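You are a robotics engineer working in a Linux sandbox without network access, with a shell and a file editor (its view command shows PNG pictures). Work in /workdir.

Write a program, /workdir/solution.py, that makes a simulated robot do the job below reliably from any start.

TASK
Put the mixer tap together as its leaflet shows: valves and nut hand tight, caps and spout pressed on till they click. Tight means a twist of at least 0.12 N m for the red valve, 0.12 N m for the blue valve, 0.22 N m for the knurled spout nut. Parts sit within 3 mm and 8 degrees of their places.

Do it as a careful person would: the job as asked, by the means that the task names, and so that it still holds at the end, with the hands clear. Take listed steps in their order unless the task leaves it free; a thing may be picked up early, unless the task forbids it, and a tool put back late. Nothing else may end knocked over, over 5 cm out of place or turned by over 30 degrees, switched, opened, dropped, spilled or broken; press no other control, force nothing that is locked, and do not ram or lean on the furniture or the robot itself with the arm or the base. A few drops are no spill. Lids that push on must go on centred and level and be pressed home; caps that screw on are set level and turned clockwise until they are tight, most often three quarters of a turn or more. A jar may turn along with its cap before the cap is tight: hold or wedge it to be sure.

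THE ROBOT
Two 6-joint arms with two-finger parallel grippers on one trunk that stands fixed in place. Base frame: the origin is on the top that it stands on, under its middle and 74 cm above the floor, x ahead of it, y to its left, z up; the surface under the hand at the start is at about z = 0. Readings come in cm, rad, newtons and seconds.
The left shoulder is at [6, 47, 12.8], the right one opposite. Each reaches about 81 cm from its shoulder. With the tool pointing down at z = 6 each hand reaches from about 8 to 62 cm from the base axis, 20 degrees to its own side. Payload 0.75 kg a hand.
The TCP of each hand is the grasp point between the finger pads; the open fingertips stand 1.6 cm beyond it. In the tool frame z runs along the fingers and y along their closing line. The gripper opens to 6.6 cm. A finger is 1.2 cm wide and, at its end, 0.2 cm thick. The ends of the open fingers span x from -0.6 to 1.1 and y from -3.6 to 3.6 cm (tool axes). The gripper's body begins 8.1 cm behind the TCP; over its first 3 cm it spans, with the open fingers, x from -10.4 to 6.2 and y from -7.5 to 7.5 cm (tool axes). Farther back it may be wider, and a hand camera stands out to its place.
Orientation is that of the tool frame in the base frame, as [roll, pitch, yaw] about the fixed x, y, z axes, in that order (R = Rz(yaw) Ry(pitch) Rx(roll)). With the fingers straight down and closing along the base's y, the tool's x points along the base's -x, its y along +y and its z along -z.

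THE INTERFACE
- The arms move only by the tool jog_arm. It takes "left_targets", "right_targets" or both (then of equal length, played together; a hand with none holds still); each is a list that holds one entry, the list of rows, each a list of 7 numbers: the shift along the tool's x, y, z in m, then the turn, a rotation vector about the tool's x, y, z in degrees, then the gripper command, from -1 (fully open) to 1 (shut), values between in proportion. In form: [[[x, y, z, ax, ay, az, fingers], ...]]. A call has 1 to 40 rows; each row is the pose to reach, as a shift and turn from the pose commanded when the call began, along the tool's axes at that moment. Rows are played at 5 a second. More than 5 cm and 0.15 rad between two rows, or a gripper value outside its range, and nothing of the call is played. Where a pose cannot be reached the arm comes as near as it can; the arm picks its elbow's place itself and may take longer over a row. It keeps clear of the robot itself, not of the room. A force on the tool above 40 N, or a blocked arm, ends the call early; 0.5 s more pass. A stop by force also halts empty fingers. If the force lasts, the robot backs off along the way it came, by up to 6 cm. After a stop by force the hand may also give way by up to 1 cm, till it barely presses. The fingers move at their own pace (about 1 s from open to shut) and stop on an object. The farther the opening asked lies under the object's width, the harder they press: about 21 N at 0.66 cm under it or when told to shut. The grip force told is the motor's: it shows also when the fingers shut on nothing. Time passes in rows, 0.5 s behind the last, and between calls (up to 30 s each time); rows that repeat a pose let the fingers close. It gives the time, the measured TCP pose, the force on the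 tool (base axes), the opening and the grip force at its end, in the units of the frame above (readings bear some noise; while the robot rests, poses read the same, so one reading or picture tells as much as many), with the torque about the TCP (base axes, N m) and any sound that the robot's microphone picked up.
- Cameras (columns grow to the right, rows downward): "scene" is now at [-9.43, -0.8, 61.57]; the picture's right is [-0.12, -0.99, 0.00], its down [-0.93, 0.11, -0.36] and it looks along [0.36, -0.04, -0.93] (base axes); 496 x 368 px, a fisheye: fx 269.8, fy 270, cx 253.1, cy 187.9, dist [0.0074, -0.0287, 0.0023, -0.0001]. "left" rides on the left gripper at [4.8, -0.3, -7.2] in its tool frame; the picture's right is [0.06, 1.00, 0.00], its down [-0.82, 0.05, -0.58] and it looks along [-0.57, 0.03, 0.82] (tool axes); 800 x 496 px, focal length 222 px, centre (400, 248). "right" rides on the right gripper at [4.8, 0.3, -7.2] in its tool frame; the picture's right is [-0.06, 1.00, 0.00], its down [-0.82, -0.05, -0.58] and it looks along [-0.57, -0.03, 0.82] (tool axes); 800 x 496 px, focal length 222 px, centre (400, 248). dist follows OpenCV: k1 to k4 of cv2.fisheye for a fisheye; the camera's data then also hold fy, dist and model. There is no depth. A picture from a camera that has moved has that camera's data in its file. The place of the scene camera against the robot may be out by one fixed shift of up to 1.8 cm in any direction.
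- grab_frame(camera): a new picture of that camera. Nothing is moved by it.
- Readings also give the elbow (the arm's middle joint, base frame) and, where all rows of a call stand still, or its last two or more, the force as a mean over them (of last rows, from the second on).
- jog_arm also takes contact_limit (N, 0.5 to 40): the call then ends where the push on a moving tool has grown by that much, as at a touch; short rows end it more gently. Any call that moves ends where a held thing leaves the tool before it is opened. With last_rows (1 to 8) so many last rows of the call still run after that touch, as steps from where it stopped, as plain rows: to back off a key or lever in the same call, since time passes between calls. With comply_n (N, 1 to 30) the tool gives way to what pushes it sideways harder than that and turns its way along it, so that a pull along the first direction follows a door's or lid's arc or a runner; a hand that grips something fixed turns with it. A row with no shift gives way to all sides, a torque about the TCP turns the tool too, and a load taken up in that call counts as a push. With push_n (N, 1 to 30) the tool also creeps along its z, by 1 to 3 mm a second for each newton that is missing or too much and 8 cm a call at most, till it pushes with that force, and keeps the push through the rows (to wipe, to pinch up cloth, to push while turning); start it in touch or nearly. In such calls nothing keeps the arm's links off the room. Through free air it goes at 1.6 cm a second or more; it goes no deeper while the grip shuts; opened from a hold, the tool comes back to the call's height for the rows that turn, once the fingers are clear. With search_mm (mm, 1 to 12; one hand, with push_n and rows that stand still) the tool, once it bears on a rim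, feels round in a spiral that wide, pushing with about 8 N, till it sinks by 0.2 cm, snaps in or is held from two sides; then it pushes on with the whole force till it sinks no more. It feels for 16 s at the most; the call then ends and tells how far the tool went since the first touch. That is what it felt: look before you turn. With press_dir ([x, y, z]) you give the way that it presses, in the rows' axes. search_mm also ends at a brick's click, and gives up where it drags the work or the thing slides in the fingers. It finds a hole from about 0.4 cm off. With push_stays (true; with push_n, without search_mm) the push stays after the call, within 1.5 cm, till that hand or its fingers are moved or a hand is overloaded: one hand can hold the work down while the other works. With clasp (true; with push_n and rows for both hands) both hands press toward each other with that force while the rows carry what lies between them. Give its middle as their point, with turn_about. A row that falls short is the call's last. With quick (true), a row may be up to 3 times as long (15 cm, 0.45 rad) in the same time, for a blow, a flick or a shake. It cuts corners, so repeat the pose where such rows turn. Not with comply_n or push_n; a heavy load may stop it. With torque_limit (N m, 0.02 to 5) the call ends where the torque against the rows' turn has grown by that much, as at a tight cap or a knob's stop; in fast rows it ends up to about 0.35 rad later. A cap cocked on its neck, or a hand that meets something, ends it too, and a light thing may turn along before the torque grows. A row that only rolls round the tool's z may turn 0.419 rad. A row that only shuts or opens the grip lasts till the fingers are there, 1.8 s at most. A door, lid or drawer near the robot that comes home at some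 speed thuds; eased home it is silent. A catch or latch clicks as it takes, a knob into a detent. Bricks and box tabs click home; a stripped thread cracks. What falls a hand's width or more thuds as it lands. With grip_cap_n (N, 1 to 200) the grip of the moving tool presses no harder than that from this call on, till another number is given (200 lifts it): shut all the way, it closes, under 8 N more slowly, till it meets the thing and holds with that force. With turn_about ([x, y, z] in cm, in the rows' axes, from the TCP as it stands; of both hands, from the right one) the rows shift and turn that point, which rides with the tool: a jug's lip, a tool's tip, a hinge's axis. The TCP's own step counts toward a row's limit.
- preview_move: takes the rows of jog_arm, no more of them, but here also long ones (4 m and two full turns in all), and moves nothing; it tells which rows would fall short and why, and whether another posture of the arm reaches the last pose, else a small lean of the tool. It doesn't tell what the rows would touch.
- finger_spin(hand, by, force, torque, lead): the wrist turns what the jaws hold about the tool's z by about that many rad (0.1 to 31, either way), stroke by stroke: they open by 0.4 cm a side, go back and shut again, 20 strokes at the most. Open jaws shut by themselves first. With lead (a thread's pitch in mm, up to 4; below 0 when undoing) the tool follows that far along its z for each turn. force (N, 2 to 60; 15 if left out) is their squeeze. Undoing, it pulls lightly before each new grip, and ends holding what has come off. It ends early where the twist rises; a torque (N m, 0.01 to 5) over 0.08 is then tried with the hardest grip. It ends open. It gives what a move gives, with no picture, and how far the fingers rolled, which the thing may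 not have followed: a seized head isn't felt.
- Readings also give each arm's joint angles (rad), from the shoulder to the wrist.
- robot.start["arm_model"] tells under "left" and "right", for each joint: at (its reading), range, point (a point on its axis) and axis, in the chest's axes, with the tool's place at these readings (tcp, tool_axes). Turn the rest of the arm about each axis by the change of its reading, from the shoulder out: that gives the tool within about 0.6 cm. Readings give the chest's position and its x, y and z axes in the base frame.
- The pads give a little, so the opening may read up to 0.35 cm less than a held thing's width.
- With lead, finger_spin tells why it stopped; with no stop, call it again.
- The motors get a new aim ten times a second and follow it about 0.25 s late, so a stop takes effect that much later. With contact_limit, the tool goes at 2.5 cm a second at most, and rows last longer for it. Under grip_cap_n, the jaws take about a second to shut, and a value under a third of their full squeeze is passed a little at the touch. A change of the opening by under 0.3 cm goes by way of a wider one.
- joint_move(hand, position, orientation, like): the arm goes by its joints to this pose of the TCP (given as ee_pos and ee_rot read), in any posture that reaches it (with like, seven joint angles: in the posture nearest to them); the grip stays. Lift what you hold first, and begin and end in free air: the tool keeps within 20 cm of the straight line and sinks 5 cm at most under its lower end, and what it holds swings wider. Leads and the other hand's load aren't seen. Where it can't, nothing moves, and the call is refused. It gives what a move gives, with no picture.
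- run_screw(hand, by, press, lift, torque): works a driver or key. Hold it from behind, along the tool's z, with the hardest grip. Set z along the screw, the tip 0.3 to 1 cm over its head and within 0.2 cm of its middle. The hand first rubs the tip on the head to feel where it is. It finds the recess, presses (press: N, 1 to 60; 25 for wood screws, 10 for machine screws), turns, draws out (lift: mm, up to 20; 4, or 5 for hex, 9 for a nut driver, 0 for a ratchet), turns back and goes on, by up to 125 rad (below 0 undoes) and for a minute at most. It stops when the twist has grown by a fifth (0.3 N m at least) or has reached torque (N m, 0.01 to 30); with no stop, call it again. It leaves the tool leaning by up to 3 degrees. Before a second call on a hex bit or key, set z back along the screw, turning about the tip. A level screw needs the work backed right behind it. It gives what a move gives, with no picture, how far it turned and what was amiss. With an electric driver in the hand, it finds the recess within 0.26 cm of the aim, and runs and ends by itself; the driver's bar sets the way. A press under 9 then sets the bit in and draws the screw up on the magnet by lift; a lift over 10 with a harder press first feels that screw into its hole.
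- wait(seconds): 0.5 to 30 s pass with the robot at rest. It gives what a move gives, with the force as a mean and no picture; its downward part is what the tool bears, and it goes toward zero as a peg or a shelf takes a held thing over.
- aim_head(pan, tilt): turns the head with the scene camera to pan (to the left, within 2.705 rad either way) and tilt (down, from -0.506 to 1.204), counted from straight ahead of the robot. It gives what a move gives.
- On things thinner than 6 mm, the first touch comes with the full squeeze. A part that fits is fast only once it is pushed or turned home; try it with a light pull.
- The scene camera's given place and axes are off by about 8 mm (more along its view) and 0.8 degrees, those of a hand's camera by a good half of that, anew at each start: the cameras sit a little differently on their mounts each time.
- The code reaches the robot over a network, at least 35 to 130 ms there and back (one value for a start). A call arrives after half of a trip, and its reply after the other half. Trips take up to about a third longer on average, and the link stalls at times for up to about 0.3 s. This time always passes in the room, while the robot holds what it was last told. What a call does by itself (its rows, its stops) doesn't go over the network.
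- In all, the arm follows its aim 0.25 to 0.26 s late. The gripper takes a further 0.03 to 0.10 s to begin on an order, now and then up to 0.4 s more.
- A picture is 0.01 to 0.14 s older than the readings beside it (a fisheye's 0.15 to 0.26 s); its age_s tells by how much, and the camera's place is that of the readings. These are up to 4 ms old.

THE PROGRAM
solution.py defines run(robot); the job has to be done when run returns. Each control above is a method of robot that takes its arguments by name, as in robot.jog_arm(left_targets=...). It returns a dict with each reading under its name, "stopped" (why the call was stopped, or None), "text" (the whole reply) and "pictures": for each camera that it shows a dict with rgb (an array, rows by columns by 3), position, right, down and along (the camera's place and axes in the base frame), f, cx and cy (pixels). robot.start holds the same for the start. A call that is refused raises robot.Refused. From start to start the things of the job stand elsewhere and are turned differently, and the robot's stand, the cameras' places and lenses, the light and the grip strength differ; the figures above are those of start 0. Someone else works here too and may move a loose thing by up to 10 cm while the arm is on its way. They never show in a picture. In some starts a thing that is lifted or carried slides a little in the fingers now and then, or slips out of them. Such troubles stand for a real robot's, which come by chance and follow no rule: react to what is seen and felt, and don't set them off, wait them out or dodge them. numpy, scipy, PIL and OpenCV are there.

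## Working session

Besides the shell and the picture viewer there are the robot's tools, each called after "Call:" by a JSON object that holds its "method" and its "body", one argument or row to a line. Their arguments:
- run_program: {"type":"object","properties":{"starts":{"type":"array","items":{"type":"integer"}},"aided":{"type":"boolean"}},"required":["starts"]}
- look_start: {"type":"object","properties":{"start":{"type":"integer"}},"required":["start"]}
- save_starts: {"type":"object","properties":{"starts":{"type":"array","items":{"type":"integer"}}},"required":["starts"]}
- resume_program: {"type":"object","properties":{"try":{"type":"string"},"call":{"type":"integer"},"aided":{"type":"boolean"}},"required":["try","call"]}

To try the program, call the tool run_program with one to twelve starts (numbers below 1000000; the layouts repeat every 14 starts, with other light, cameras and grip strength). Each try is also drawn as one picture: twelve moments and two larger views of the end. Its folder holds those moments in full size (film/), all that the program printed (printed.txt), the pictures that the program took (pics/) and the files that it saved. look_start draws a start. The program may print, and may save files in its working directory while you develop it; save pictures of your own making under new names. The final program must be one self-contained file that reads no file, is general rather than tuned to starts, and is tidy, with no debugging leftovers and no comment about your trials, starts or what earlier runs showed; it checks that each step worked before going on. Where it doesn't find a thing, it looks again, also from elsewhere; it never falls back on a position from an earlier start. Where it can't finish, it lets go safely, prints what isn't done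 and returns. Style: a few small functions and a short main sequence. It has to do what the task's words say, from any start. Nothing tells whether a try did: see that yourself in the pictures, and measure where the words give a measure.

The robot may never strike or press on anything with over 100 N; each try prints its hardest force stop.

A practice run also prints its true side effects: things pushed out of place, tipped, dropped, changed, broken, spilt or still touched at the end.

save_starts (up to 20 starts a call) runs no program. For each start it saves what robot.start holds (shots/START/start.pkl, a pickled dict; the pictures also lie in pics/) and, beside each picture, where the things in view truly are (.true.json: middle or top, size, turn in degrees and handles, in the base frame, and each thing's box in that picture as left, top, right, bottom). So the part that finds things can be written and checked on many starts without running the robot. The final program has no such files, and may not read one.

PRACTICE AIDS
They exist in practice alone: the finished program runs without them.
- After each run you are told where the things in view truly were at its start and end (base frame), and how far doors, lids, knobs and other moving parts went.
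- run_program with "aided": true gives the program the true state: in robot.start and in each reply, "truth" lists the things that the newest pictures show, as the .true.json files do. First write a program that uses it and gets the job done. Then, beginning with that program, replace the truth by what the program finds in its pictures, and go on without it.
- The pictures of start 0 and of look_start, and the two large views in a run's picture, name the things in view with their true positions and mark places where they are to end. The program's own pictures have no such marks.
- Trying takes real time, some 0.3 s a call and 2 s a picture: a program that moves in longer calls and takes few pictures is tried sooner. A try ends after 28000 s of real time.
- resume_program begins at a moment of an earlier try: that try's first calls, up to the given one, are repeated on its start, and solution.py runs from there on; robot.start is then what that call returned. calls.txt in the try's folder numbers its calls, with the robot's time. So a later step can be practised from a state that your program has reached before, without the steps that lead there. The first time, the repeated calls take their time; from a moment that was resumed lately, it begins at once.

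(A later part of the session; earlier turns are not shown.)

```bash
cd /workdir; cat src/40_arm.py src/50_calibration.py src/55_finding.py
```

```text
# ---------------------------------------------------------------- arms

UPPER_ARM, ELBOW_BEND, FOREARM, HAND = 30.586, 0.196, 30.0, 19.975
JOINT_LIMITS = np.array([(-3.0, 3.0), (-1.7, 1.2), (0.42, 3.0), (-3.0, 3.0), (0.25, 2.15), (-2.95, 2.95)])
JOINT_AT_REST = np.array([0.3, 0.6, 0.6, 1.5, 1.5, 2.0]) / 1000
WIDEST = 6.6


def sag(joints):
    """How far gravity pulls each joint past its command."""
    return np.array([0, 8 + 21 * np.sin(joints[1] + ELBOW_BEND), 7, 0, 0, 0]) / 1000


def friction(joints):
    """How far each joint trails its command while it moves."""
    return np.array([3, 12 + 8 * abs(np.sin(joints[1] + ELBOW_BEND)), 9, 3, 4.5, 4.5]) / 1000


class Arm:
    """One arm with its camera. Its poses are calibrated and given in the jig's frame."""

    def __init__(self, robot, name):
        self.robot, self.name = robot, name
        self.side = 1 if name == "left" else -1
        self.shoulder = np.array([6, 47 * self.side, 12.8])
        self.base, self.offsets, self.sounds = np.eye(4), np.zeros(6), ""
        self.read(robot.start)
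        self.mount = inv(self.forward(self.joints)) @ Picture(robot.start["pictures"][name]).pose
        self.command, self.trend = self.joints - sag(self.joints) / 3, np.zeros(6)
        self.opening, self.parked = WIDEST, True
        self.jig_views = []

    def elbow(self, joints):
        turned = about("z", -self.side * joints[..., 0]) @ about("y", joints[..., 1] + ELBOW_BEND)
        return frame(self.shoulder) @ turned @ up(UPPER_ARM)

    def forward(self, joints):
        q = np.moveaxis(joints, -1, 0)
        wrist = self.elbow(joints) @ about("y", q[2] - ELBOW_BEND) @ up(FOREARM)
        return wrist @ about("z", -self.side * q[3]) @ about("y", q[4]) @ about("z", -self.side * q[5]) @ up(HAND)

    def inverse(self, pose):
        x, y, z = np.moveaxis(pose[..., :3, 3] - HAND * pose[..., :3, 2] - self.shoulder, -1, 0)
        swing, rise, span = np.arctan2(y, x), np.arctan2(np.hypot(x, y), z), np.sqrt(x * x + y * y + z * z)
        excess = UPPER_ARM ** 2 - FOREARM ** 2
        upper = rise - np.arccos(np.minimum((span ** 2 + excess) / (2 * UPPER_ARM * span), 1))
        lower = rise + np.arccos(np.minimum((span ** 2 - excess) / (2 * FOREARM * span), 1))
        hand = about("y", -lower) @ about("z", -swing) @ pose
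        return np.stack([-self.side * swing, upper - ELBOW_BEND, lower - upper + ELBOW_BEND,
                         -self.side * np.arctan2(hand[..., 1, 2], hand[..., 0, 2]), np.arccos(hand[..., 2, 2].clip(-1, 1)),
                         -self.side * np.arctan2(hand[..., 2, 1], -hand[..., 2, 0])], -1)

    def pose_at(self, joints):
        return self.base @ self.forward(joints + self.offsets)

    def joints_for(self, pose):
        return self.inverse(inv(self.base) @ pose) - self.offsets

    def reaches(self, pose, slack=0.0):
        joints = self.joints_for(pose)
        return ((joints > JOINT_LIMITS[:, 0] - slack) & (joints < JOINT_LIMITS[:, 1] + slack)).all(-1)

    @property
    def pose(self):
        return self.pose_at(self.joints)

    def read(self, reply):
        turn = Rotation.from_euler("xyz", reply[f"{self.name}_ee_rot"]).as_rotvec()
        self.joints = self.inverse(frame(reply[f"{self.name}_ee_pos"], turn))
        self.width = reply[f"{self.name}_width"]
        self.force, self.torque = (np.array(reply[f"{self.name}_{key}"]) for key in ("contact_force", "wrist_torque"))
        self.sounds += str(reply.get("heard", ""))
        return reply

    def route(self, start, goal, step):
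        """Joint angles from one set to another, the tool going round the shoulder at an even climb."""
        ends = self.forward(np.array([start, goal]))
        places = ends[:, :3, 3] - self.shoulder
        polar = np.column_stack([np.hypot(*places.T[:2]), np.arctan2(*places.T[1::-1]), places[:, 2]])
        swing = abs(polar[1, 1] - polar[0, 1]) * polar[:, 0].max()
        turned = max(abs(goal - start)[3:].max(), norm(untwist(inv(ends[0]) @ ends[1])[3:]))
        count = int(max(np.hypot(swing, norm((polar[1] - polar[0])[::2])) / step, turned / 0.11)) + 1
        shares = np.arange(1, count + 1)[:, None] / count
        radius, angle, height = (polar[0] + shares * (polar[1] - polar[0])).T
        blend = start + shares * (goal - start)
        poses = self.forward(blend)
        poses[:, :3, 3] = np.column_stack([radius * np.cos(angle), radius * np.sin(angle), height]) + self.shoulder
        joints = self.inverse(poses)
        fine = ((joints > JOINT_LIMITS[:, 0] - 0.1) & (joints < JOINT_LIMITS[:, 1] + 0.04)).all()
        return joints if fine else blend

    def move(self, *poses, step=3.5, opening=None):
        """Goes through the poses in free air, pausing at each so as not to cut the corner."""
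        self.opening = self.opening if opening is None else min(opening, WIDEST)
        path = [self.joints]
        for pose in poses:
            if not self.reaches(pose, slack=0.05):
                raise Trouble(f"a place is out of the {self.name} arm's reach")
            path.extend([path[-1]] * 2 * (len(path) > 1) + [*self.route(path[-1], self.joints_for(pose), step)])
        stopped = self.follow(path[1:])
        if stopped:
            raise Trouble(f"the {self.name} arm was stopped on its way: {stopped}")

    def settle(self, pose):
        """A slow move that waits till the joints have caught up."""
        path = self.route(self.joints, self.joints_for(pose), 0.8)
        return self.follow([*path, path[-1]])

    def steer(self, pose, point):
        """The change of the shoulder's lift and of the wrist that puts the tool's point where the pose has it."""
        def misses(change):
            reached = self.pose_at(self.joints + np.insert(change, (0, 1), 0))
            return np.r_[(apply(reached, [point]) - apply(pose, [point]))[0], 10 * untwist(reached @ inv(pose))[5]]
        return np.insert(least_squares(misses, np.zeros(4), method="lm").x, (0, 1), 0)

    def hop(self, pose, point, beyond):
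        """Brings the tool's point down onto its place in the pose, and a little beyond.

        The joints stick, so the last stretch is left to the shoulder, with a trim by the wrist.
        """
        goal = self.joints_for(pose)
        down = np.eye(6)[1] / norm((inv(self.base) @ pose)[:2, 3] - self.shoulder[:2])
        self.settle(self.pose_at(goal - 1.4 * down))
        self.settle(self.pose_at(goal - 0.6 * down))
        end = self.joints + self.steer(pose, point) * (1, 1, 1, 0.6, 0.6, 0.6) + beyond * down
        self.follow([*np.linspace(self.joints, end, 4)[1:], end])

    def balls(self, joints, width, load=()):
        """Balls that fill the hand, its load and the forearm at these joint angles."""
        local, poses = np.vstack([hand_balls(width), *load]), self.pose_at(joints)
        elbow = (self.base @ self.elbow(joints + self.offsets))[..., None, :3, 3]
        forearm = elbow + np.linspace(0, 0.85, 6)[:, None] * (apply(poses, [(0, 0, -HAND)]) - elbow)
        return np.concatenate([apply(poses, local[:, :3]), forearm], -2), np.r_[local[:, 3], np.full(6, 3.5)]

    def follow(self, path):
        """Goes through joint angles, each command led by what sag and friction will take; tells why it stopped."""
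        commands, first, last = [self.command], self.joints, self.joints
        for joints in path:
            moving = abs(joints - last) > JOINT_AT_REST
            self.trend = np.where(moving, np.sign(joints - last), self.trend)
            command = np.where(moving, joints - sag(joints) + friction(joints) * self.trend, commands[-1])
            stride = untwist(inv(self.forward(commands[-1])) @ self.forward(command))
            rows = int(max(norm(stride[:3]) / 4.6, norm(stride[3:]) / 0.135)) + 1
            commands.extend(np.linspace(commands[-1], command, rows + 1)[1:])
            last = np.where(moving, joints, last)
        for start in range(0, len(commands) - 1, 23):
            poses = self.forward(np.array(commands[start:start + 24]))
            stopped = self.jog(untwist(inv(poses[0]) @ poses[1:]))["stopped"]
            if stopped:
                self.command = self.joints - sag(self.joints)
                return stopped
        self.command = np.where(last != first, self.joints - sag(self.joints) + friction(self.joints) * self.trend, self.command)
        return None

    def jog(self, twists, **options):
        grip = 1 - 2 * self.opening / WIDEST
        rows = [[*row[:3] / 100, *np.degrees(row[3:]), grip] for row in np.array(twists, float)]
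        reply = self.read(self.robot.jog_arm(**{f"{self.name}_targets": [np.array(rows).tolist()]}, **options))
        rest, play = self.joints - sag(self.joints), friction(self.joints) * ("push_n" not in options)
        self.command = rest + np.clip(self.command - rest, -play, play)
        if "left the tool" in str(reply["stopped"]):
            raise Dropped(f"the {self.name} hand lost what it held")
        return reply

    def grip(self, opening):
        self.opening = min(opening, WIDEST)
        self.jog(np.zeros((1, 6)))

    def press(self, force, **options):
        """Pushes straight down, whichever way the hand leans."""
        self.jog(np.zeros((8, 6)), push_n=force, press_dir=(-self.pose[2, :3]).tolist(), **options)

    def look(self):
        picture = Picture(self.robot.grab_frame(camera=self.name)["pictures"][self.name])
        picture.arm, picture.joints, picture.width = self, self.joints, self.width
        picture.pose = self.pose @ self.mount
        picture.hide(fingers(self.width, 8) + knuckles(self.width), self.pose, margin=3)
        return picture


# ---------------------------------------------------------------- calibration

JIG_PROBES = [("red", lattice([-4], np.linspace(7, 11, 6), [BOARD_TOP]), 3),
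              ("blue", lattice([-4], np.linspace(-11, -7, 6), [BOARD_TOP]), 3),
              ("wood", lattice((-4.7, 4.4), np.linspace(-13.8, 13.8, 14), [BOARD_TOP]), 1),
              ("wood", lattice((-4, -1.3, 1.3, 4), (-13.8, 13.8), [BOARD_TOP]), 1),
              ("wood", lattice([-4], (-12, -6, 6, 12), [BOARD_TOP]), 1),
              ("table", lattice([5.6], np.linspace(-13.8, 13.8, 14), [BOARD_TOP]), 1),
              ("table", lattice([-5.7], np.linspace(-13.8, 13.8, 14), [0]), 1),
              ("table", lattice((-4, -1.3, 1.3, 4), (-15.6, 15.6), [1]), 1)]


def fit_jig(picture):
    masks, best = colour_masks(picture), (-np.inf, None)
    masks = {colour: cv2.GaussianBlur(mask.astype("f4"), (0, 0), 1.5) for colour, mask in masks.items()}
    for yaw in np.radians(np.arange(-45, 46, 5)):
        poses = frame(lattice(np.arange(15, 60), np.arange(-35, 36), [0])) @ about("z", yaw)
        scores = sum(weight * sample(masks[colour], picture.project(apply(poses, points))).sum(1)
                     for colour, points, weight in JIG_PROBES)
        best = max(best, (scores.max(), poses[scores.argmax()]), key=lambda entry: entry[0])
    return Fit([picture], JIG, best[1], (1, 1, 0.7, 0.015, 0.015, 0.05), (4, 3, 2, 2))


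def find_jig(robot):
    """The jig's pose in the base frame, as the scene camera sees it."""
    for pan, tilt in (0, 1.0), (-0.25, 0.85), (0.25, 1.1):
        robot.aim_head(pan=pan, tilt=tilt)
        fit = fit_jig(Picture(robot.grab_frame(camera="scene")["pictures"]["scene"]))
        note("jig", fit.quality, fit.pose[:3, 3])
        if fit.quality > 0.25:
            return frame(fit.pose[:3, 3] * (1, 1, 0)) @ about("z", heading(fit.pose))
    raise Trouble("the jig is not to be seen")


def calibrate_mount(arm):
    """Finds how the camera sits on the hand, from the open fingers in its picture."""
    picture = arm.look()
    picture.pose, picture.free[3:-3, 3:-3] = arm.mount, 1
    solids = fingers(picture.width)
    points, normals, _ = visible_edges(picture, solids, np.eye(4), 3)
    points, normals = points[points[:, 2] > -1.2], normals[points[:, 2] > -1.2]
    outward = 0.12 * normals @ arm.mount[:3, :2].T
    probes = [("dark", points - outward, 1), ("light", points + outward, 1)]
    guess = colour_search(picture, probes, np.eye(4), np.array([0.5, 0.5, 0.5, 0, 0, 0]), np.eye(4))
    picture.free[int(picture.project(apply(guess, [(-1.3, 0, -1.2)]))[0, 1]):] = 0
    picture.hide(knuckles(picture.width), guess)
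    fit = Fit([picture], solids, guess, (0.4, 0.4, 0.4, 0.008, 0.008, 0.008))
    if fit.quality > 0.45:
        arm.mount = inv(fit.pose) @ arm.mount
    note("mount", fit.quality)


def sight_jig(picture, solids):
    """Fits the jig in a hand camera's picture; a good fit also refines the arm's calibration."""
    arm = picture.arm
    tool = arm.pose_at(picture.joints)
    picture.pose = tool @ arm.mount
    spread = np.array([1.5, 1.5, 1, 0.06, 0.06, 0.06]) / (1 if len(arm.jig_views) < 3 else 3)
    for attempt in range(4):
        guess = colour_search(picture, JIG_PROBES, np.eye(4), spread, tool, attempt) if attempt else np.eye(4)
        fit = Fit([picture], solids, guess, spread, (10, 6, 4, 3, 2, 2), gap=4, pivot=tool)
        if fit.quality > 0.42 and fit.count > 120:
            noise = inv(fit.information + 1e-3 * np.eye(6)) * 4 + np.diag([0.05] * 3 + [0.002] * 3) ** 2
            arm.jig_views.append((picture.joints, inv(fit.pose) @ tool, np.linalg.cholesky(inv(noise)).T))
            calibrate_arm(arm)
            return fit
    return None


def calibrate_arm(arm):
    """Solves for the joints' offsets and the base's pose that explain all views of the jig."""
    joints, seen, weights = map(np.array, zip(*arm.jig_views))
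    spread = np.array([0.015, 0.015, 0.015, 0.05, 0.05, 0.05, 1.5, 1.5, 1, 0.003, 0.003, 0.015])

    def misses(errors):
        told = arm.first_base @ twist(errors[6:]) @ arm.forward(joints + errors[:6])
        scaled = np.einsum("nij,nj->ni", weights, untwist(inv(told) @ seen))
        return np.r_[(scaled / (1 + (scaled ** 2).sum(1, keepdims=True) / 20) ** 0.25).ravel(), errors / spread]

    errors = least_squares(misses, np.zeros(12), x_scale=spread).x
    arm.offsets, arm.base = errors[:6], arm.first_base @ twist(errors[6:])


# ---------------------------------------------------------------- finding things

CELL = 0.25
CELLS = lattice(np.arange(-42, 42, CELL), np.arange(-50, 50, CELL), [0]).reshape(336, 400, 3)


def footprint(solids, cells=CELLS):
    """The height of the solids over each cell."""
    heights = np.zeros(cells.shape[:2], "f4")
    for solid in sorted(solids, key=lambda solid: solid.points[:, 2].max()):
        outline = cv2.convexHull(((solid.points - cells[0, 0])[:, 1::-1] / CELL).round().astype("i4"))
        cv2.fillConvexPoly(heights, outline, float(solid.points[:, 2].max()))
    return heights


def widened(heights, margin):
    size = 2 * round(abs(margin) / CELL) + 1
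    change = cv2.dilate if margin > 0 else cv2.erode
    return change(heights.astype("f4"), cv2.getStructuringElement(cv2.MORPH_ELLIPSE, (size, size)))


def materials_in(picture):
    """For each pixel the material that its colour tells, as an index: chrome for any grey, rim for any other tint."""
    logs = np.log(cv2.GaussianBlur(picture.image.astype("f4"), (0, 0), 1.0) + 12)
    slope = np.hypot(*(cv2.Sobel(logs, -1, *order, scale=1 / 8) for order in ((1, 0), (0, 1)))).max(2)
    smooth = ((cv2.dilate(slope, np.ones((3, 3))) < 0.02) * picture.free).astype("u1")
    tones = np.log(picture.image.astype("f4") + 12) @ np.array([(1 / 3, 1, 0), (1 / 3, -1, 1), (1 / 3, 0, -1)], "f4")
    pixels = picture.project(CELLS[48:208:4, 60:340:4])
    table = sample(tones, pixels)[sample(smooth, pixels) > 0]
    tones -= np.median(table, 0) if len(table) else (5, 0, 0)
    light, red_green, green_blue = np.moveaxis(tones, 2, 0)
    plain = smooth * (abs(cv2.blur(tones, (3, 3)) + (0.2, 0, 0)) < (0.37, 0.05, 0.06)).all(2)
    _, regions, sizes, _ = cv2.connectedComponentsWithStats(plain, connectivity=4)
    tests = dict(table=plain * (sizes[:, 4] > 1200)[regions] > 0,
                 red=(red_green > 0.6) & (green_blue < 0.35),
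                 blue=(red_green + green_blue < -0.5) & (green_blue < -0.2),
                 green=(red_green < -0.25) & (green_blue > 0.2),
                 wood=(red_green + green_blue > 0.35) & (red_green > 0),
                 black=light < -0.7, rim=abs(red_green) > 0.25)
    return np.select(list(tests.values()), [MATERIALS.index(name) for name in tests], MATERIALS.index("chrome")).astype("u1")


def share_of(pictures, materials, heights):
    """For each cell, the share of the pictures that show one of the materials at its height."""
    points = (CELLS + np.multiply.outer(heights, (0, 0, 1)))[::2, ::2]
    wanted, views, hits = np.isin(MATERIALS, materials).astype("u1"), 0.1, 0
    for picture in pictures:
        pixels = picture.project(points)
        weight = sample(picture.free, pixels) * np.clip(2.5 * unit(picture.pose[:3, 3] - points)[..., 2] - 0.8, 0, 1)
        views, hits = views + weight, hits + weight * sample(wanted[picture.materials], pixels)
    return cv2.pyrUp((hits / views).astype("f4"))


def best_views(pictures, points, count):
    def merit(picture):
        sight = picture.pose[:3, 3] - np.mean(points, 0)
        return sample(picture.free, picture.project(points)).mean() ** 3 * sight[2] ** 2 / norm(sight) ** 3
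    return sorted(pictures, key=merit)[-count:]


def tilt_of(pose):
    return np.arccos(pose[..., 2, 2].clip(-1, 1))


def locate(pictures, kind, guess, within, others=(), wobble=0.004):
    """The fit of a thing near the guess; it may be tilted from it by about `wobble`."""
    steps = np.linspace(-within, within, 2 * int(min(within / 0.12, 12)) + 1)
    shifts, starts = lattice(steps, steps, [0]), []
    pivot = frame(apply(guess, kind.points).mean(0))
    spins = not (kind.round and kind.radius < 4 and abs(guess[2, 2]) > 0.9)
    for turn in [0] if not spins else [-0.3, -0.15, 0, 0.15, 0.3] if kind.radius < 4 else [-0.04, 0, 0.04]:
        turned = pivot @ about("z", turn) @ inv(pivot) @ guess
        scores = sum(np.prod(scan(picture, kind.solids, turned, shifts), 0) for picture in pictures)
        starts.append((scores.max(), frame(shifts[scores.argmax()]), turned))
    _, shift, turned = max(starts, key=lambda entry: entry[0])
    others = [solid.moved(inv(shift @ turned)) for solid in others if norm(solid.middle - pivot[:3, 3]) < solid.radius + kind.radius + 6]
    return Fit(pictures, kind.solids, shift @ turned, (0.3, 0.3, 0.15, wobble, wobble, 0.1 * spins), (4, 3, 2, 2),
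               pivot=shift @ pivot, others=others)


def outline_matches(kind, tilt, shown):
    """Poses at which the outline of a large thing matches a map of where its material shows."""
    window, peaks, chosen = CELLS[:201, :201] - CELLS[100, 100], [], []
    for angle in np.radians(np.arange(-45, 46, 5) if kind is LEAFLET else np.arange(0, 360, 5)):
        pose = about("z", angle) @ kind.resting(tilt)
        inner = footprint([solid.moved(pose) for solid in kind.solids], window) > 0
        outer = widened(inner, 2.4) - widened(inner, 1)
        scores = cv2.filter2D(shown, -1, inner / inner.sum() - 0.6 * outer / outer.sum(), borderType=cv2.BORDER_CONSTANT)
        tops = np.argwhere(scores == widened(scores, 1))
        peaks += [(scores[i, j], CELLS[i, j], angle, pose) for i, j in tops[np.argsort(scores[tuple(tops.T)])[-3:]]]
    for _, place, angle, pose in sorted(peaks, key=lambda peak: -peak[0]):
        if len(chosen) < 8 and all(norm(place - there) > 4 or abs(wrap(angle - turn)) > 0.25 for there, turn, _ in chosen):
            chosen.append((place, angle, frame(place) @ pose))
    return [pose for _, _, pose in chosen]


def edge_matches(pictures, kind, tilt, allowed, floor):
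    """Poses over the allowed cells at which the edges of a small part match those of the pictures."""
    period = 360 if 0 < tilt < 180 else 1 if kind.round else 360 / len(kind.headings)
    matches, chosen = [], []
    for i, j in itertools.product(*(range(0, size, 16) for size in allowed.shape)):
        tile = np.s_[i:i + 16, j:j + 16]
        if not allowed[tile].any():
            continue
        places = (CELLS[tile] + floor[tile][..., None] * (0, 0, 1))[allowed[tile]]
        middle, scores = places.mean(0), np.zeros((4, 16, 16), "f4")
        views = best_views(pictures, middle + circle(2.5, 1, sides=8), 4)
        for angle in np.radians(np.arange(0, period, 22.5)):
            guess = frame(middle) @ about("z", angle) @ kind.resting(tilt)
            scores[:len(views), allowed[tile]] = [np.prod(scan(view, kind.solids, guess, places - middle), 0) for view in views]
            fused = np.sort(ndimage.maximum_filter(scores, (1, 3, 3)) + 0.2 * scores, 0)[1:].mean(0)[allowed[tile]]
            matches.append((fused.max(), places[fused.argmax()], frame(places[fused.argmax()] - middle) @ guess))
    for _, place, pose in sorted(matches, key=lambda match: -match[0]):
        if len(chosen) < 6 and all(norm(place - there) > 1.5 for there, _ in chosen):
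            chosen.append((place, pose))
    return [pose for _, pose in chosen]


def find(pictures, kind, tilt, supports, others):
    """Fits of a thing that rests at this tilt on the table or on the supports, clear of all other solids."""
    floor, rest, large = widened(footprint(supports), 0.4), kind.resting(tilt), kind.radius > 4
    free = (widened(footprint(others), 0.4) == 0) & (floor < 4)
    height = floor + min(apply(rest, [(0, 0, kind.waist)])[0, 2], 0.5 if kind.colour == "chrome" else 3)
    shown = share_of(pictures, ["chrome", "black"] if kind.colour == "chrome" else [kind.colour], height) * free
    if large:
        guesses = outline_matches(kind, tilt, shown ** 2)
    elif kind.colour == "chrome":
        guesses = edge_matches(pictures, kind, tilt, free & (widened(widened(shown > 0.45, -0.5), 1) > 0), floor)
    else:
        guesses = edge_matches(pictures, kind, tilt, free & (widened(shown > 0.3, 1.7) > 0), floor)
    return [locate(best_views(pictures, apply(guess, kind.balls[:, :3]), 5), kind, guess,
                   0.15 * kind.radius if large else 0.4, [*supports, *others]) for guess in guesses]


def unknown_things(pictures, known):
    """Prisms round whatever else stands on the table."""
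    standing, prisms = widened(footprint(known), 2) == 0, []
    for level, top in (0.5, 3), (3, 6), (6, 9), (9, 13):
        standing &= share_of(pictures, [name for name in MATERIALS if name != "table"], level) > 0.9
        labels, count = ndimage.label(widened(widened(standing, -0.6), 0.6))
        for label in range(1, count + 1):
            outline = cv2.convexHull(CELLS[labels == label][:, :2].astype("f4"))[:, 0]
            prisms.append(Solid("black", [(x, y, z) for x, y in outline for z in (-1, top)]))
    return prisms
```

```bash
cd /workdir; cat src/60_planning.py src/65_bench.py 
```

```text
# ---------------------------------------------------------------- planning

TABLE = box("table", (-200, 200), (-200, 200), (-5, 0))
LEANS, STEEP_LEANS = np.radians((0, 10, 18, 26, -10, -20)), np.radians((-34, -22, 0, 30, 44, 54))


def clearance(solids, centres, radii, far=4.0):
    """How far each ball is from the nearest solid, up to `far`."""
    flat, gaps = centres.reshape(-1, 3), np.broadcast_to(far + radii, centres.shape[:-1]).flatten()
    for solid in solids:
        near = np.flatnonzero(norm(flat - solid.middle, axis=1) < solid.radius + gaps)
        gaps[near] = np.minimum(gaps[near], (flat[near] @ solid.planes[:, :3].T + solid.planes[:, 3]).max(1))
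    return gaps.reshape(centres.shape[:-1]) - radii


def crowding(arm, poses, width, solids):
    """A cost for each pose, which grows as the hand nears the solids or the table."""
    centres, radii = arm.balls(arm.joints_for(poses), width)
    gaps = clearance(solids, centres, radii, far=2.0)
    gaps = np.minimum(gaps, np.where(radii > 1, centres[..., 2] - radii - 0.3, 2))
    return (0.1 * np.maximum(1.5 - gaps, 0) ** 2 + 10 * np.maximum(0.2 - gaps, 0)).sum(-1)


def lookout(pose, rise, aside=2.5):
    """A pose above and ahead of the given one, from which the fingers do not hide its place."""
    return frame(unit(pose[..., :3, 0] * (1, 1, 0)) * -aside + (0, 0, rise)) @ pose


def awkwardness(arm, tools, width, rise, solids):
    """A cost for coming down into each of these tool poses from `rise` above it; infinite out of reach."""
    joints = arm.joints_for(tools)
    costs = 0.1 * joints[:, 5] ** 2 + 0.1 / np.maximum(joints[:, 2] - 0.4, 0.01) ** 2
    fine = arm.reaches(tools) & arm.reaches(up(rise + 0.5) @ tools) & arm.reaches(lookout(tools, rise))
    if fine.any():
        costs[fine] += crowding(arm, tools[fine], width, solids) + crowding(arm, lookout(tools[fine], rise), WIDEST, solids)
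    return np.where(fine, costs, np.inf)


def rise_over(part, tool):
    """How far a hand that grips the part has to rise to be clear of it."""
    top = max(solid.points[:, 2].max() for solid in part.solids)
    return min(top - apply(tool, [PAD])[0, 2], 6.2) + 1.7


def grips(part):
    """Groups of tool poses that take the part; those of one group hold it alike."""
    kind, axis = part.kind, part.pose[:3, 2]
    point = apply(part.pose, [(0, 0, kind.grip if part.upright else kind.waist)])[0]
    if part.upright:
        yaws = heading(part.pose) + (np.array([0, np.pi]) if kind is RING and point[2] > 1.6 else kind.headings)
        return [pointing(point, yaws, lean) @ frame(-PAD) for lean in LEANS if kind is not RING or abs(lean) < 0.2]
    point[2] = max(point[2], 0.85)
    groups = [ALL_ROUND] if axis[2] < -0.85 else np.arctan2(axis[1], axis[0]) + np.array([[0], [np.pi]])
    return [pointing(point, yaws, lean) @ frame(-PAD) for lean in STEEP_LEANS for yaws in groups]


def onto_tap(kind, place):
    """The ways in which a part may go onto the tap: its poses, their costs and the rise from which it comes."""
    spins = kind.headings - kind.headings[0] if kind.keyed else ALL_ROUND
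    return lambda hold: (place @ about("z", spins), 0, kind.clear - kind.seat + 1.8)


def onto_table(kind, spot):
    """The ways in which a part may be put on the table: as upright as the hand can turn it, with little drop."""
    def ways(hold):
        leans = np.radians(np.arange(-60, 91, 6))
        turned = pointing((0, 0, 0), 0, leans) @ hold
        if hold[2, 2] < -0.85:
            return spot @ about("z", ALL_ROUND), 0, 2
        turned[:, :3, 3] = -apply(turned, kind.points).mean(1) + turned[:, :3, 3]
        turned[:, 2, 3] -= apply(turned, kind.points)[..., 2].min(1)
        balls = hand_balls(kind.width)
        drops = np.maximum((balls[:, 3] + 0.7 * (balls[:, 3] > 1) - apply(turned @ inv(hold), balls[:, :3])[..., 2]).max(1), 0)
        turned[:, 2, 3] += drops
        costs = (tilt_of(turned) / (0.15 if kind.height > 6 else 0.45)) ** 2 + drops
        best = np.argsort(costs)[:3]
        return (spot @ about("z", ALL_ROUND)[:, None] @ turned[best]).reshape(-1, 4, 4), np.tile(costs[best], len(ALL_ROUND)), 2
    return ways


Leg = collections.namedtuple("Leg", "cost arm hold goal")


def best_leg(bench, part, ways):
    """The best way for one arm to take a part and bring it to a goal; the hold is the part's pose in the tool's frame."""
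    solids, width, legs = bench.obstacles(part), part.kind.opening, [Leg(np.inf, None, None, None)]
    for arm, tools in itertools.product(bench.arms, grips(part)):
        taking = awkwardness(arm, tools, width, rise_over(part, tools[0]) + 1, solids)
        if taking.min() < np.inf:
            hold = inv(tools[taking.argmin()]) @ part.pose
            goals, costs, rise = ways(hold)
            costs = costs + awkwardness(arm, goals @ inv(hold), width, rise, solids)
            leaning = tilt_of(about("x", np.pi) @ tools[0]) ** 2 * (15 if part.upright else 2)
            legs.append(Leg(taking.min() + costs.min() + leaning, arm, hold, goals[costs.argmin()]))
    return min(legs, key=lambda leg: leg.cost)


def free_spot(bench, part, shared=False):
    """An open place on the table, not far from the part; a shared one lies in reach of both arms."""
    spots = lattice(np.arange(-27, -6), np.arange(-36, 37), [0])
    room = clearance(bench.obstacles(part), spots + (0, 0, 0.3), 0.0, far=part.kind.radius + (5 if part.upright else 9))
    spans = np.array([norm(spots[:, :2] - apply(arm.base, [arm.shoulder])[0, :2], axis=1) for arm in bench.arms])
    nearest = norm(part.pose[:2, 3] - [apply(arm.base, [arm.shoulder])[0, :2] for arm in bench.arms], axis=1).argmin()
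    stretch = np.maximum(abs((spans.max(0) if shared else spans[nearest]) - 42) - 11, 0)
    return frame(spots[np.argmax(room - 0.4 * stretch - 0.02 * norm(spots - part.pose[:3, 3], axis=1))])


def raised(arm, pose, height):
    """The pose lifted to that height, and drawn towards the shoulder as far as the arm's reach demands."""
    inward = unit((apply(arm.base, [arm.shoulder])[0] - pose[:3, 3]) * (1, 1, 0))
    shifts = np.r_[np.arange(0, 15, 0.5), -np.arange(0, 15, 0.5)]
    poses = frame(shifts[:, None] * inward + (0, 0, max(height - pose[2, 3], 0))) @ pose
    fine = arm.reaches(poses)
    return poses[fine.argmax()] if fine.any() else pose


def travel(bench, arm, goal, held=None, hold=None, opening=None):
    """Moves the hand to the goal, over everything that is in its way."""
    for other in bench.arms:
        if other is not arm and not other.parked:
            park(bench, other)
    solids, routes = [TABLE, *bench.obstacles(held)], []
    load = [np.column_stack([apply(hold, held.kind.balls[:, :3]), held.kind.balls[:, 3]])] if held else ()
    width = arm.width if held else max(arm.width, opening or arm.opening)
    for height in max(arm.pose[2, 3], goal[2, 3]) + np.arange(0, 24, 2):
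        corners = [raised(arm, arm.pose, height), raised(arm, goal, height)]
        path = np.vstack([arm.joints_for(corners[0]), arm.route(*arm.joints_for(np.array(corners)), 2.0)])
        gap = clearance(solids, *arm.balls(path, width, load)).min()
        routes.append((min(gap, 1.8) - 0.02 * height, corners))
        if gap > 1.8:
            break
    arm.parked = False
    stops = [arm.pose, *max(routes, key=lambda route: route[0])[1], goal]
    arm.move(*[pose for pose, last in zip(stops[1:-1], stops) if min(norm(pose - last), norm(pose - goal)) > 0.2], goal, opening=opening)


def park(bench, arm):
    arm.parked = True
    travel(bench, arm, arm.base @ pointing((25, 38 * arm.side, 28), -0.4 * arm.side), opening=WIDEST)
    arm.parked = True

# ---------------------------------------------------------------- the bench and what is on it

# Views for the left hand, mirrored for the right one: x, y, z, and yaw and lean in degrees.
TABLE_VIEWS = [(30, 38, 25, 0, 0), (42, 32, 24, 0, 12), (39, 17, 23, -20, 15), (31, 16, 23, -90, 0), (27, 13, 22, 0, 0),
               (18, 15, 22, -5, -5), (19, 17, 22, -90, 0), (13, 23, 22, -150, 0), (15, 29, 23, 0, 0), (27, 30, 24, 80, 0)]
JIG_VIEWS = [(-7, 4, 15, 0, 5), (-3, 9, 14, -80, -5), (0, 12, 14, -130, 0), (-8, 12, 14, -35, 20), (-4, 6, 16, 40, -5),
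             (-3, 3, 12, -30, -8)]
ALL_PARTS = [PLATE, SPOUT, RED_VALVE, BLUE_VALVE, RED_CAP, BLUE_CAP, LIMITER, NUT, *[RING] * 3, *[HANDLE] * 2, *[SHROUD] * 2, *[SEAT] * 2]


def view_pose(arm, x, y, z, yaw, lean):
    return pointing((x, y * arm.side, z), np.radians(yaw) * arm.side, np.radians(lean))


class Bench:
    """The two arms and all that is known of the things on the table, in the jig's frame."""

    def __init__(self, robot):
        self.robot, self.arms = robot, [Arm(robot, name) for name in ("left", "right")]
        self.parts, self.fixtures, self.clutter, self.robot_solids = [], {}, [], []
        self.in_hand, self.last_seen, self.random = None, np.array([-15.0, 0, 0]), np.random.default_rng(0)

    def obstacles(self, without=None):
        others = [*self.fixtures.values(), *(part for part in self.parts if part is not without)]
        return [*JIG, *self.robot_solids, *self.clutter, *(hull for thing in others for hull in thing.hulls)]

    def solids(self, without=None):
        others = [*self.fixtures.values(), *(part for part in self.parts if part is not without)]
        return [*JIG, *(solid for thing in others for solid in thing.solids)]

    def tap(self):
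        return [*JIG, *(solid for part in self.parts if part.fitted and part.kind not in (SEAT, LIMITER) for solid in part.solids)]

    def missing(self):
        counts = collections.Counter(ALL_PARTS) - collections.Counter(part.kind for part in self.parts)
        return list(counts.elements())

    def lose(self, part):
        self.parts.remove(part)
        self.last_seen = part.pose[:3, 3]

    def set_up(self):
        """Finds the jig, calibrates both arms on it and takes stock of the table."""
        for arm in self.arms:
            arm.move(pointing((25, 38 * arm.side, 28), -0.4 * arm.side))
        base, pictures = inv(find_jig(self.robot)), []
        self.robot_solids = [solid.moved(base) for solid in (cylinder("black", 5.5, -1, 8), cylinder("black", 3, -1, 60))]
        for arm in self.arms:
            arm.base = arm.first_base = base
            calibrate_mount(arm)
            poses = [*(base @ view_pose(arm, *view) for view in TABLE_VIEWS), *(view_pose(arm, *view) for view in JIG_VIEWS)]
            for index, pose in enumerate(poses):
                if index == len(TABLE_VIEWS):
                    arm.move(raised(arm, poses[index], 24))
                arm.move(raised(arm, pose, 0))
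                pictures.append(arm.look())
                sight_jig(pictures[-1], JIG)
            if len(arm.jig_views) < 4:
                raise Trouble(f"the {arm.name} hand's camera does not find the jig")
            arm.move(raised(arm, arm.pose, 24), base @ pointing((25, 38 * arm.side, 28), -0.4 * arm.side))
        for picture in pictures:
            picture.pose = picture.arm.pose_at(picture.joints) @ picture.arm.mount
        self.take_stock(pictures, fallen=False)
        self.clutter = unknown_things(pictures, self.solids())

    def take_stock(self, pictures, fallen):
        """Forgets the loose parts that are no longer where they were, and looks for all that are missing."""
        for picture in pictures:
            picture.materials = materials_in(picture)
        for kind in STAND, RACK, LEAFLET:
            if kind not in self.fixtures:
                fit = max(find(pictures, kind, 0, [], self.solids()), key=lambda fit: fit.quality)
                self.fixtures[kind] = Part(kind, frame(fit.pose[:3, 3] * (1, 1, 0)) @ about("z", heading(fit.pose)))
        self.parts = [part for part in self.parts if part.fitted or self.still_there(pictures, part)]
        for kind, count in collections.Counter(self.missing()).items():
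            for fit in sorted(self.sightings(pictures, kind, fallen), key=lambda fit: -fit.quality):
                alone = all(norm((fit.pose - part.pose)[:3, 3]) > 1.5 for part in self.parts if part.kind is kind)
                if count and alone and fit.quality > 0.23:
                    note("found", kind.name, fit.quality, fit.pose[:3, 3], np.degrees(tilt_of(fit.pose))) if fallen else None
                    self.parts.append(Part(kind, fit.pose))
                    count -= 1

    def still_there(self, pictures, part):
        points = apply(part.pose, part.kind.balls[:, :3])
        views = [view for view in best_views(pictures, points, 4)
                 if sample(view.free, view.project(points)).all() and unit(view.pose[:3, 3] - points[0])[2] > 0.6]
        return len(views) < 2 or locate(views, part.kind, part.pose, 0.4, self.solids(part)).quality > 0.17

    def sightings(self, pictures, kind, fallen):
        """Fits of a kind of part wherever it may rest."""
        supports = [*self.fixtures[RACK].solids] if kind is RING or fallen else []
        if kind.radius < 4 and (kind.colour != "chrome" or fallen):
            supports += [solid for part in self.parts if part.kind is PLATE for solid in part.solids]
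        if kind.radius < 4 and fallen:
            supports += [*JIG[:4], *self.fixtures[STAND].solids[:2]]
        others = [solid for solid in (*self.solids(), *self.robot_solids, *self.clutter) if solid not in supports]
        tilts = [0] * (kind is not SPOUT) + [*kind.tilts] * fallen
        fits = [fit for tilt in tilts for fit in find(pictures, kind, tilt, supports, others)]
        if kind is SPOUT:
            home = self.fixtures[STAND].pose @ up(0.6)
            fits.append(locate(best_views(pictures, apply(home, kind.balls[:, :3]), 5), kind, home, 0.3, self.solids()))
        return fits

    def look_from(self, arm, poses):
        pictures = []
        for pose in poses:
            for height in pose[2, 3] + np.array([0, 4, 8]):
                view = raised(arm, pose, height)
                if arm.reaches(view) and crowding(arm, view, WIDEST, self.obstacles()) < 0.05:
                    travel(self, arm, view, opening=WIDEST)
                    pictures.append(arm.look())
                    break
        return pictures

    def search(self):
        """Looks for the missing parts: round where one was seen last, then all over the table, from other places each time."""
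        for attempt in range(3):
            if not self.missing():
                return
            shift = frame(self.random.uniform(-2, 2, 3) * (1, 1, 0))
            if attempt:
                pictures = [picture for arm in self.arms
                            for picture in self.look_from(arm, [shift @ arm.base @ view_pose(arm, *view) for view in TABLE_VIEWS])]
            else:
                arm = min(self.arms, key=lambda arm: norm(apply(arm.base, [arm.shoulder]) - self.last_seen))
                yaw = np.arctan2(*(self.last_seen - apply(arm.base, [arm.shoulder])[0])[1::-1])
                middle = shift @ frame((*self.last_seen[:2], 17)) @ about("z", yaw)
                views = [(7, 0, 0, 0, 10), (2, 8, 0, -50, 0), (-5, 5, 0, -20, 0), (-5, -5, 0, 20, 0), (2, -8, 0, 50, 0), (0, 0, 0, 0, -5)]
                pictures = self.look_from(arm, [middle @ view_pose(arm, *view) for view in views])
            if pictures:
                self.take_stock(pictures, fallen=True)
```

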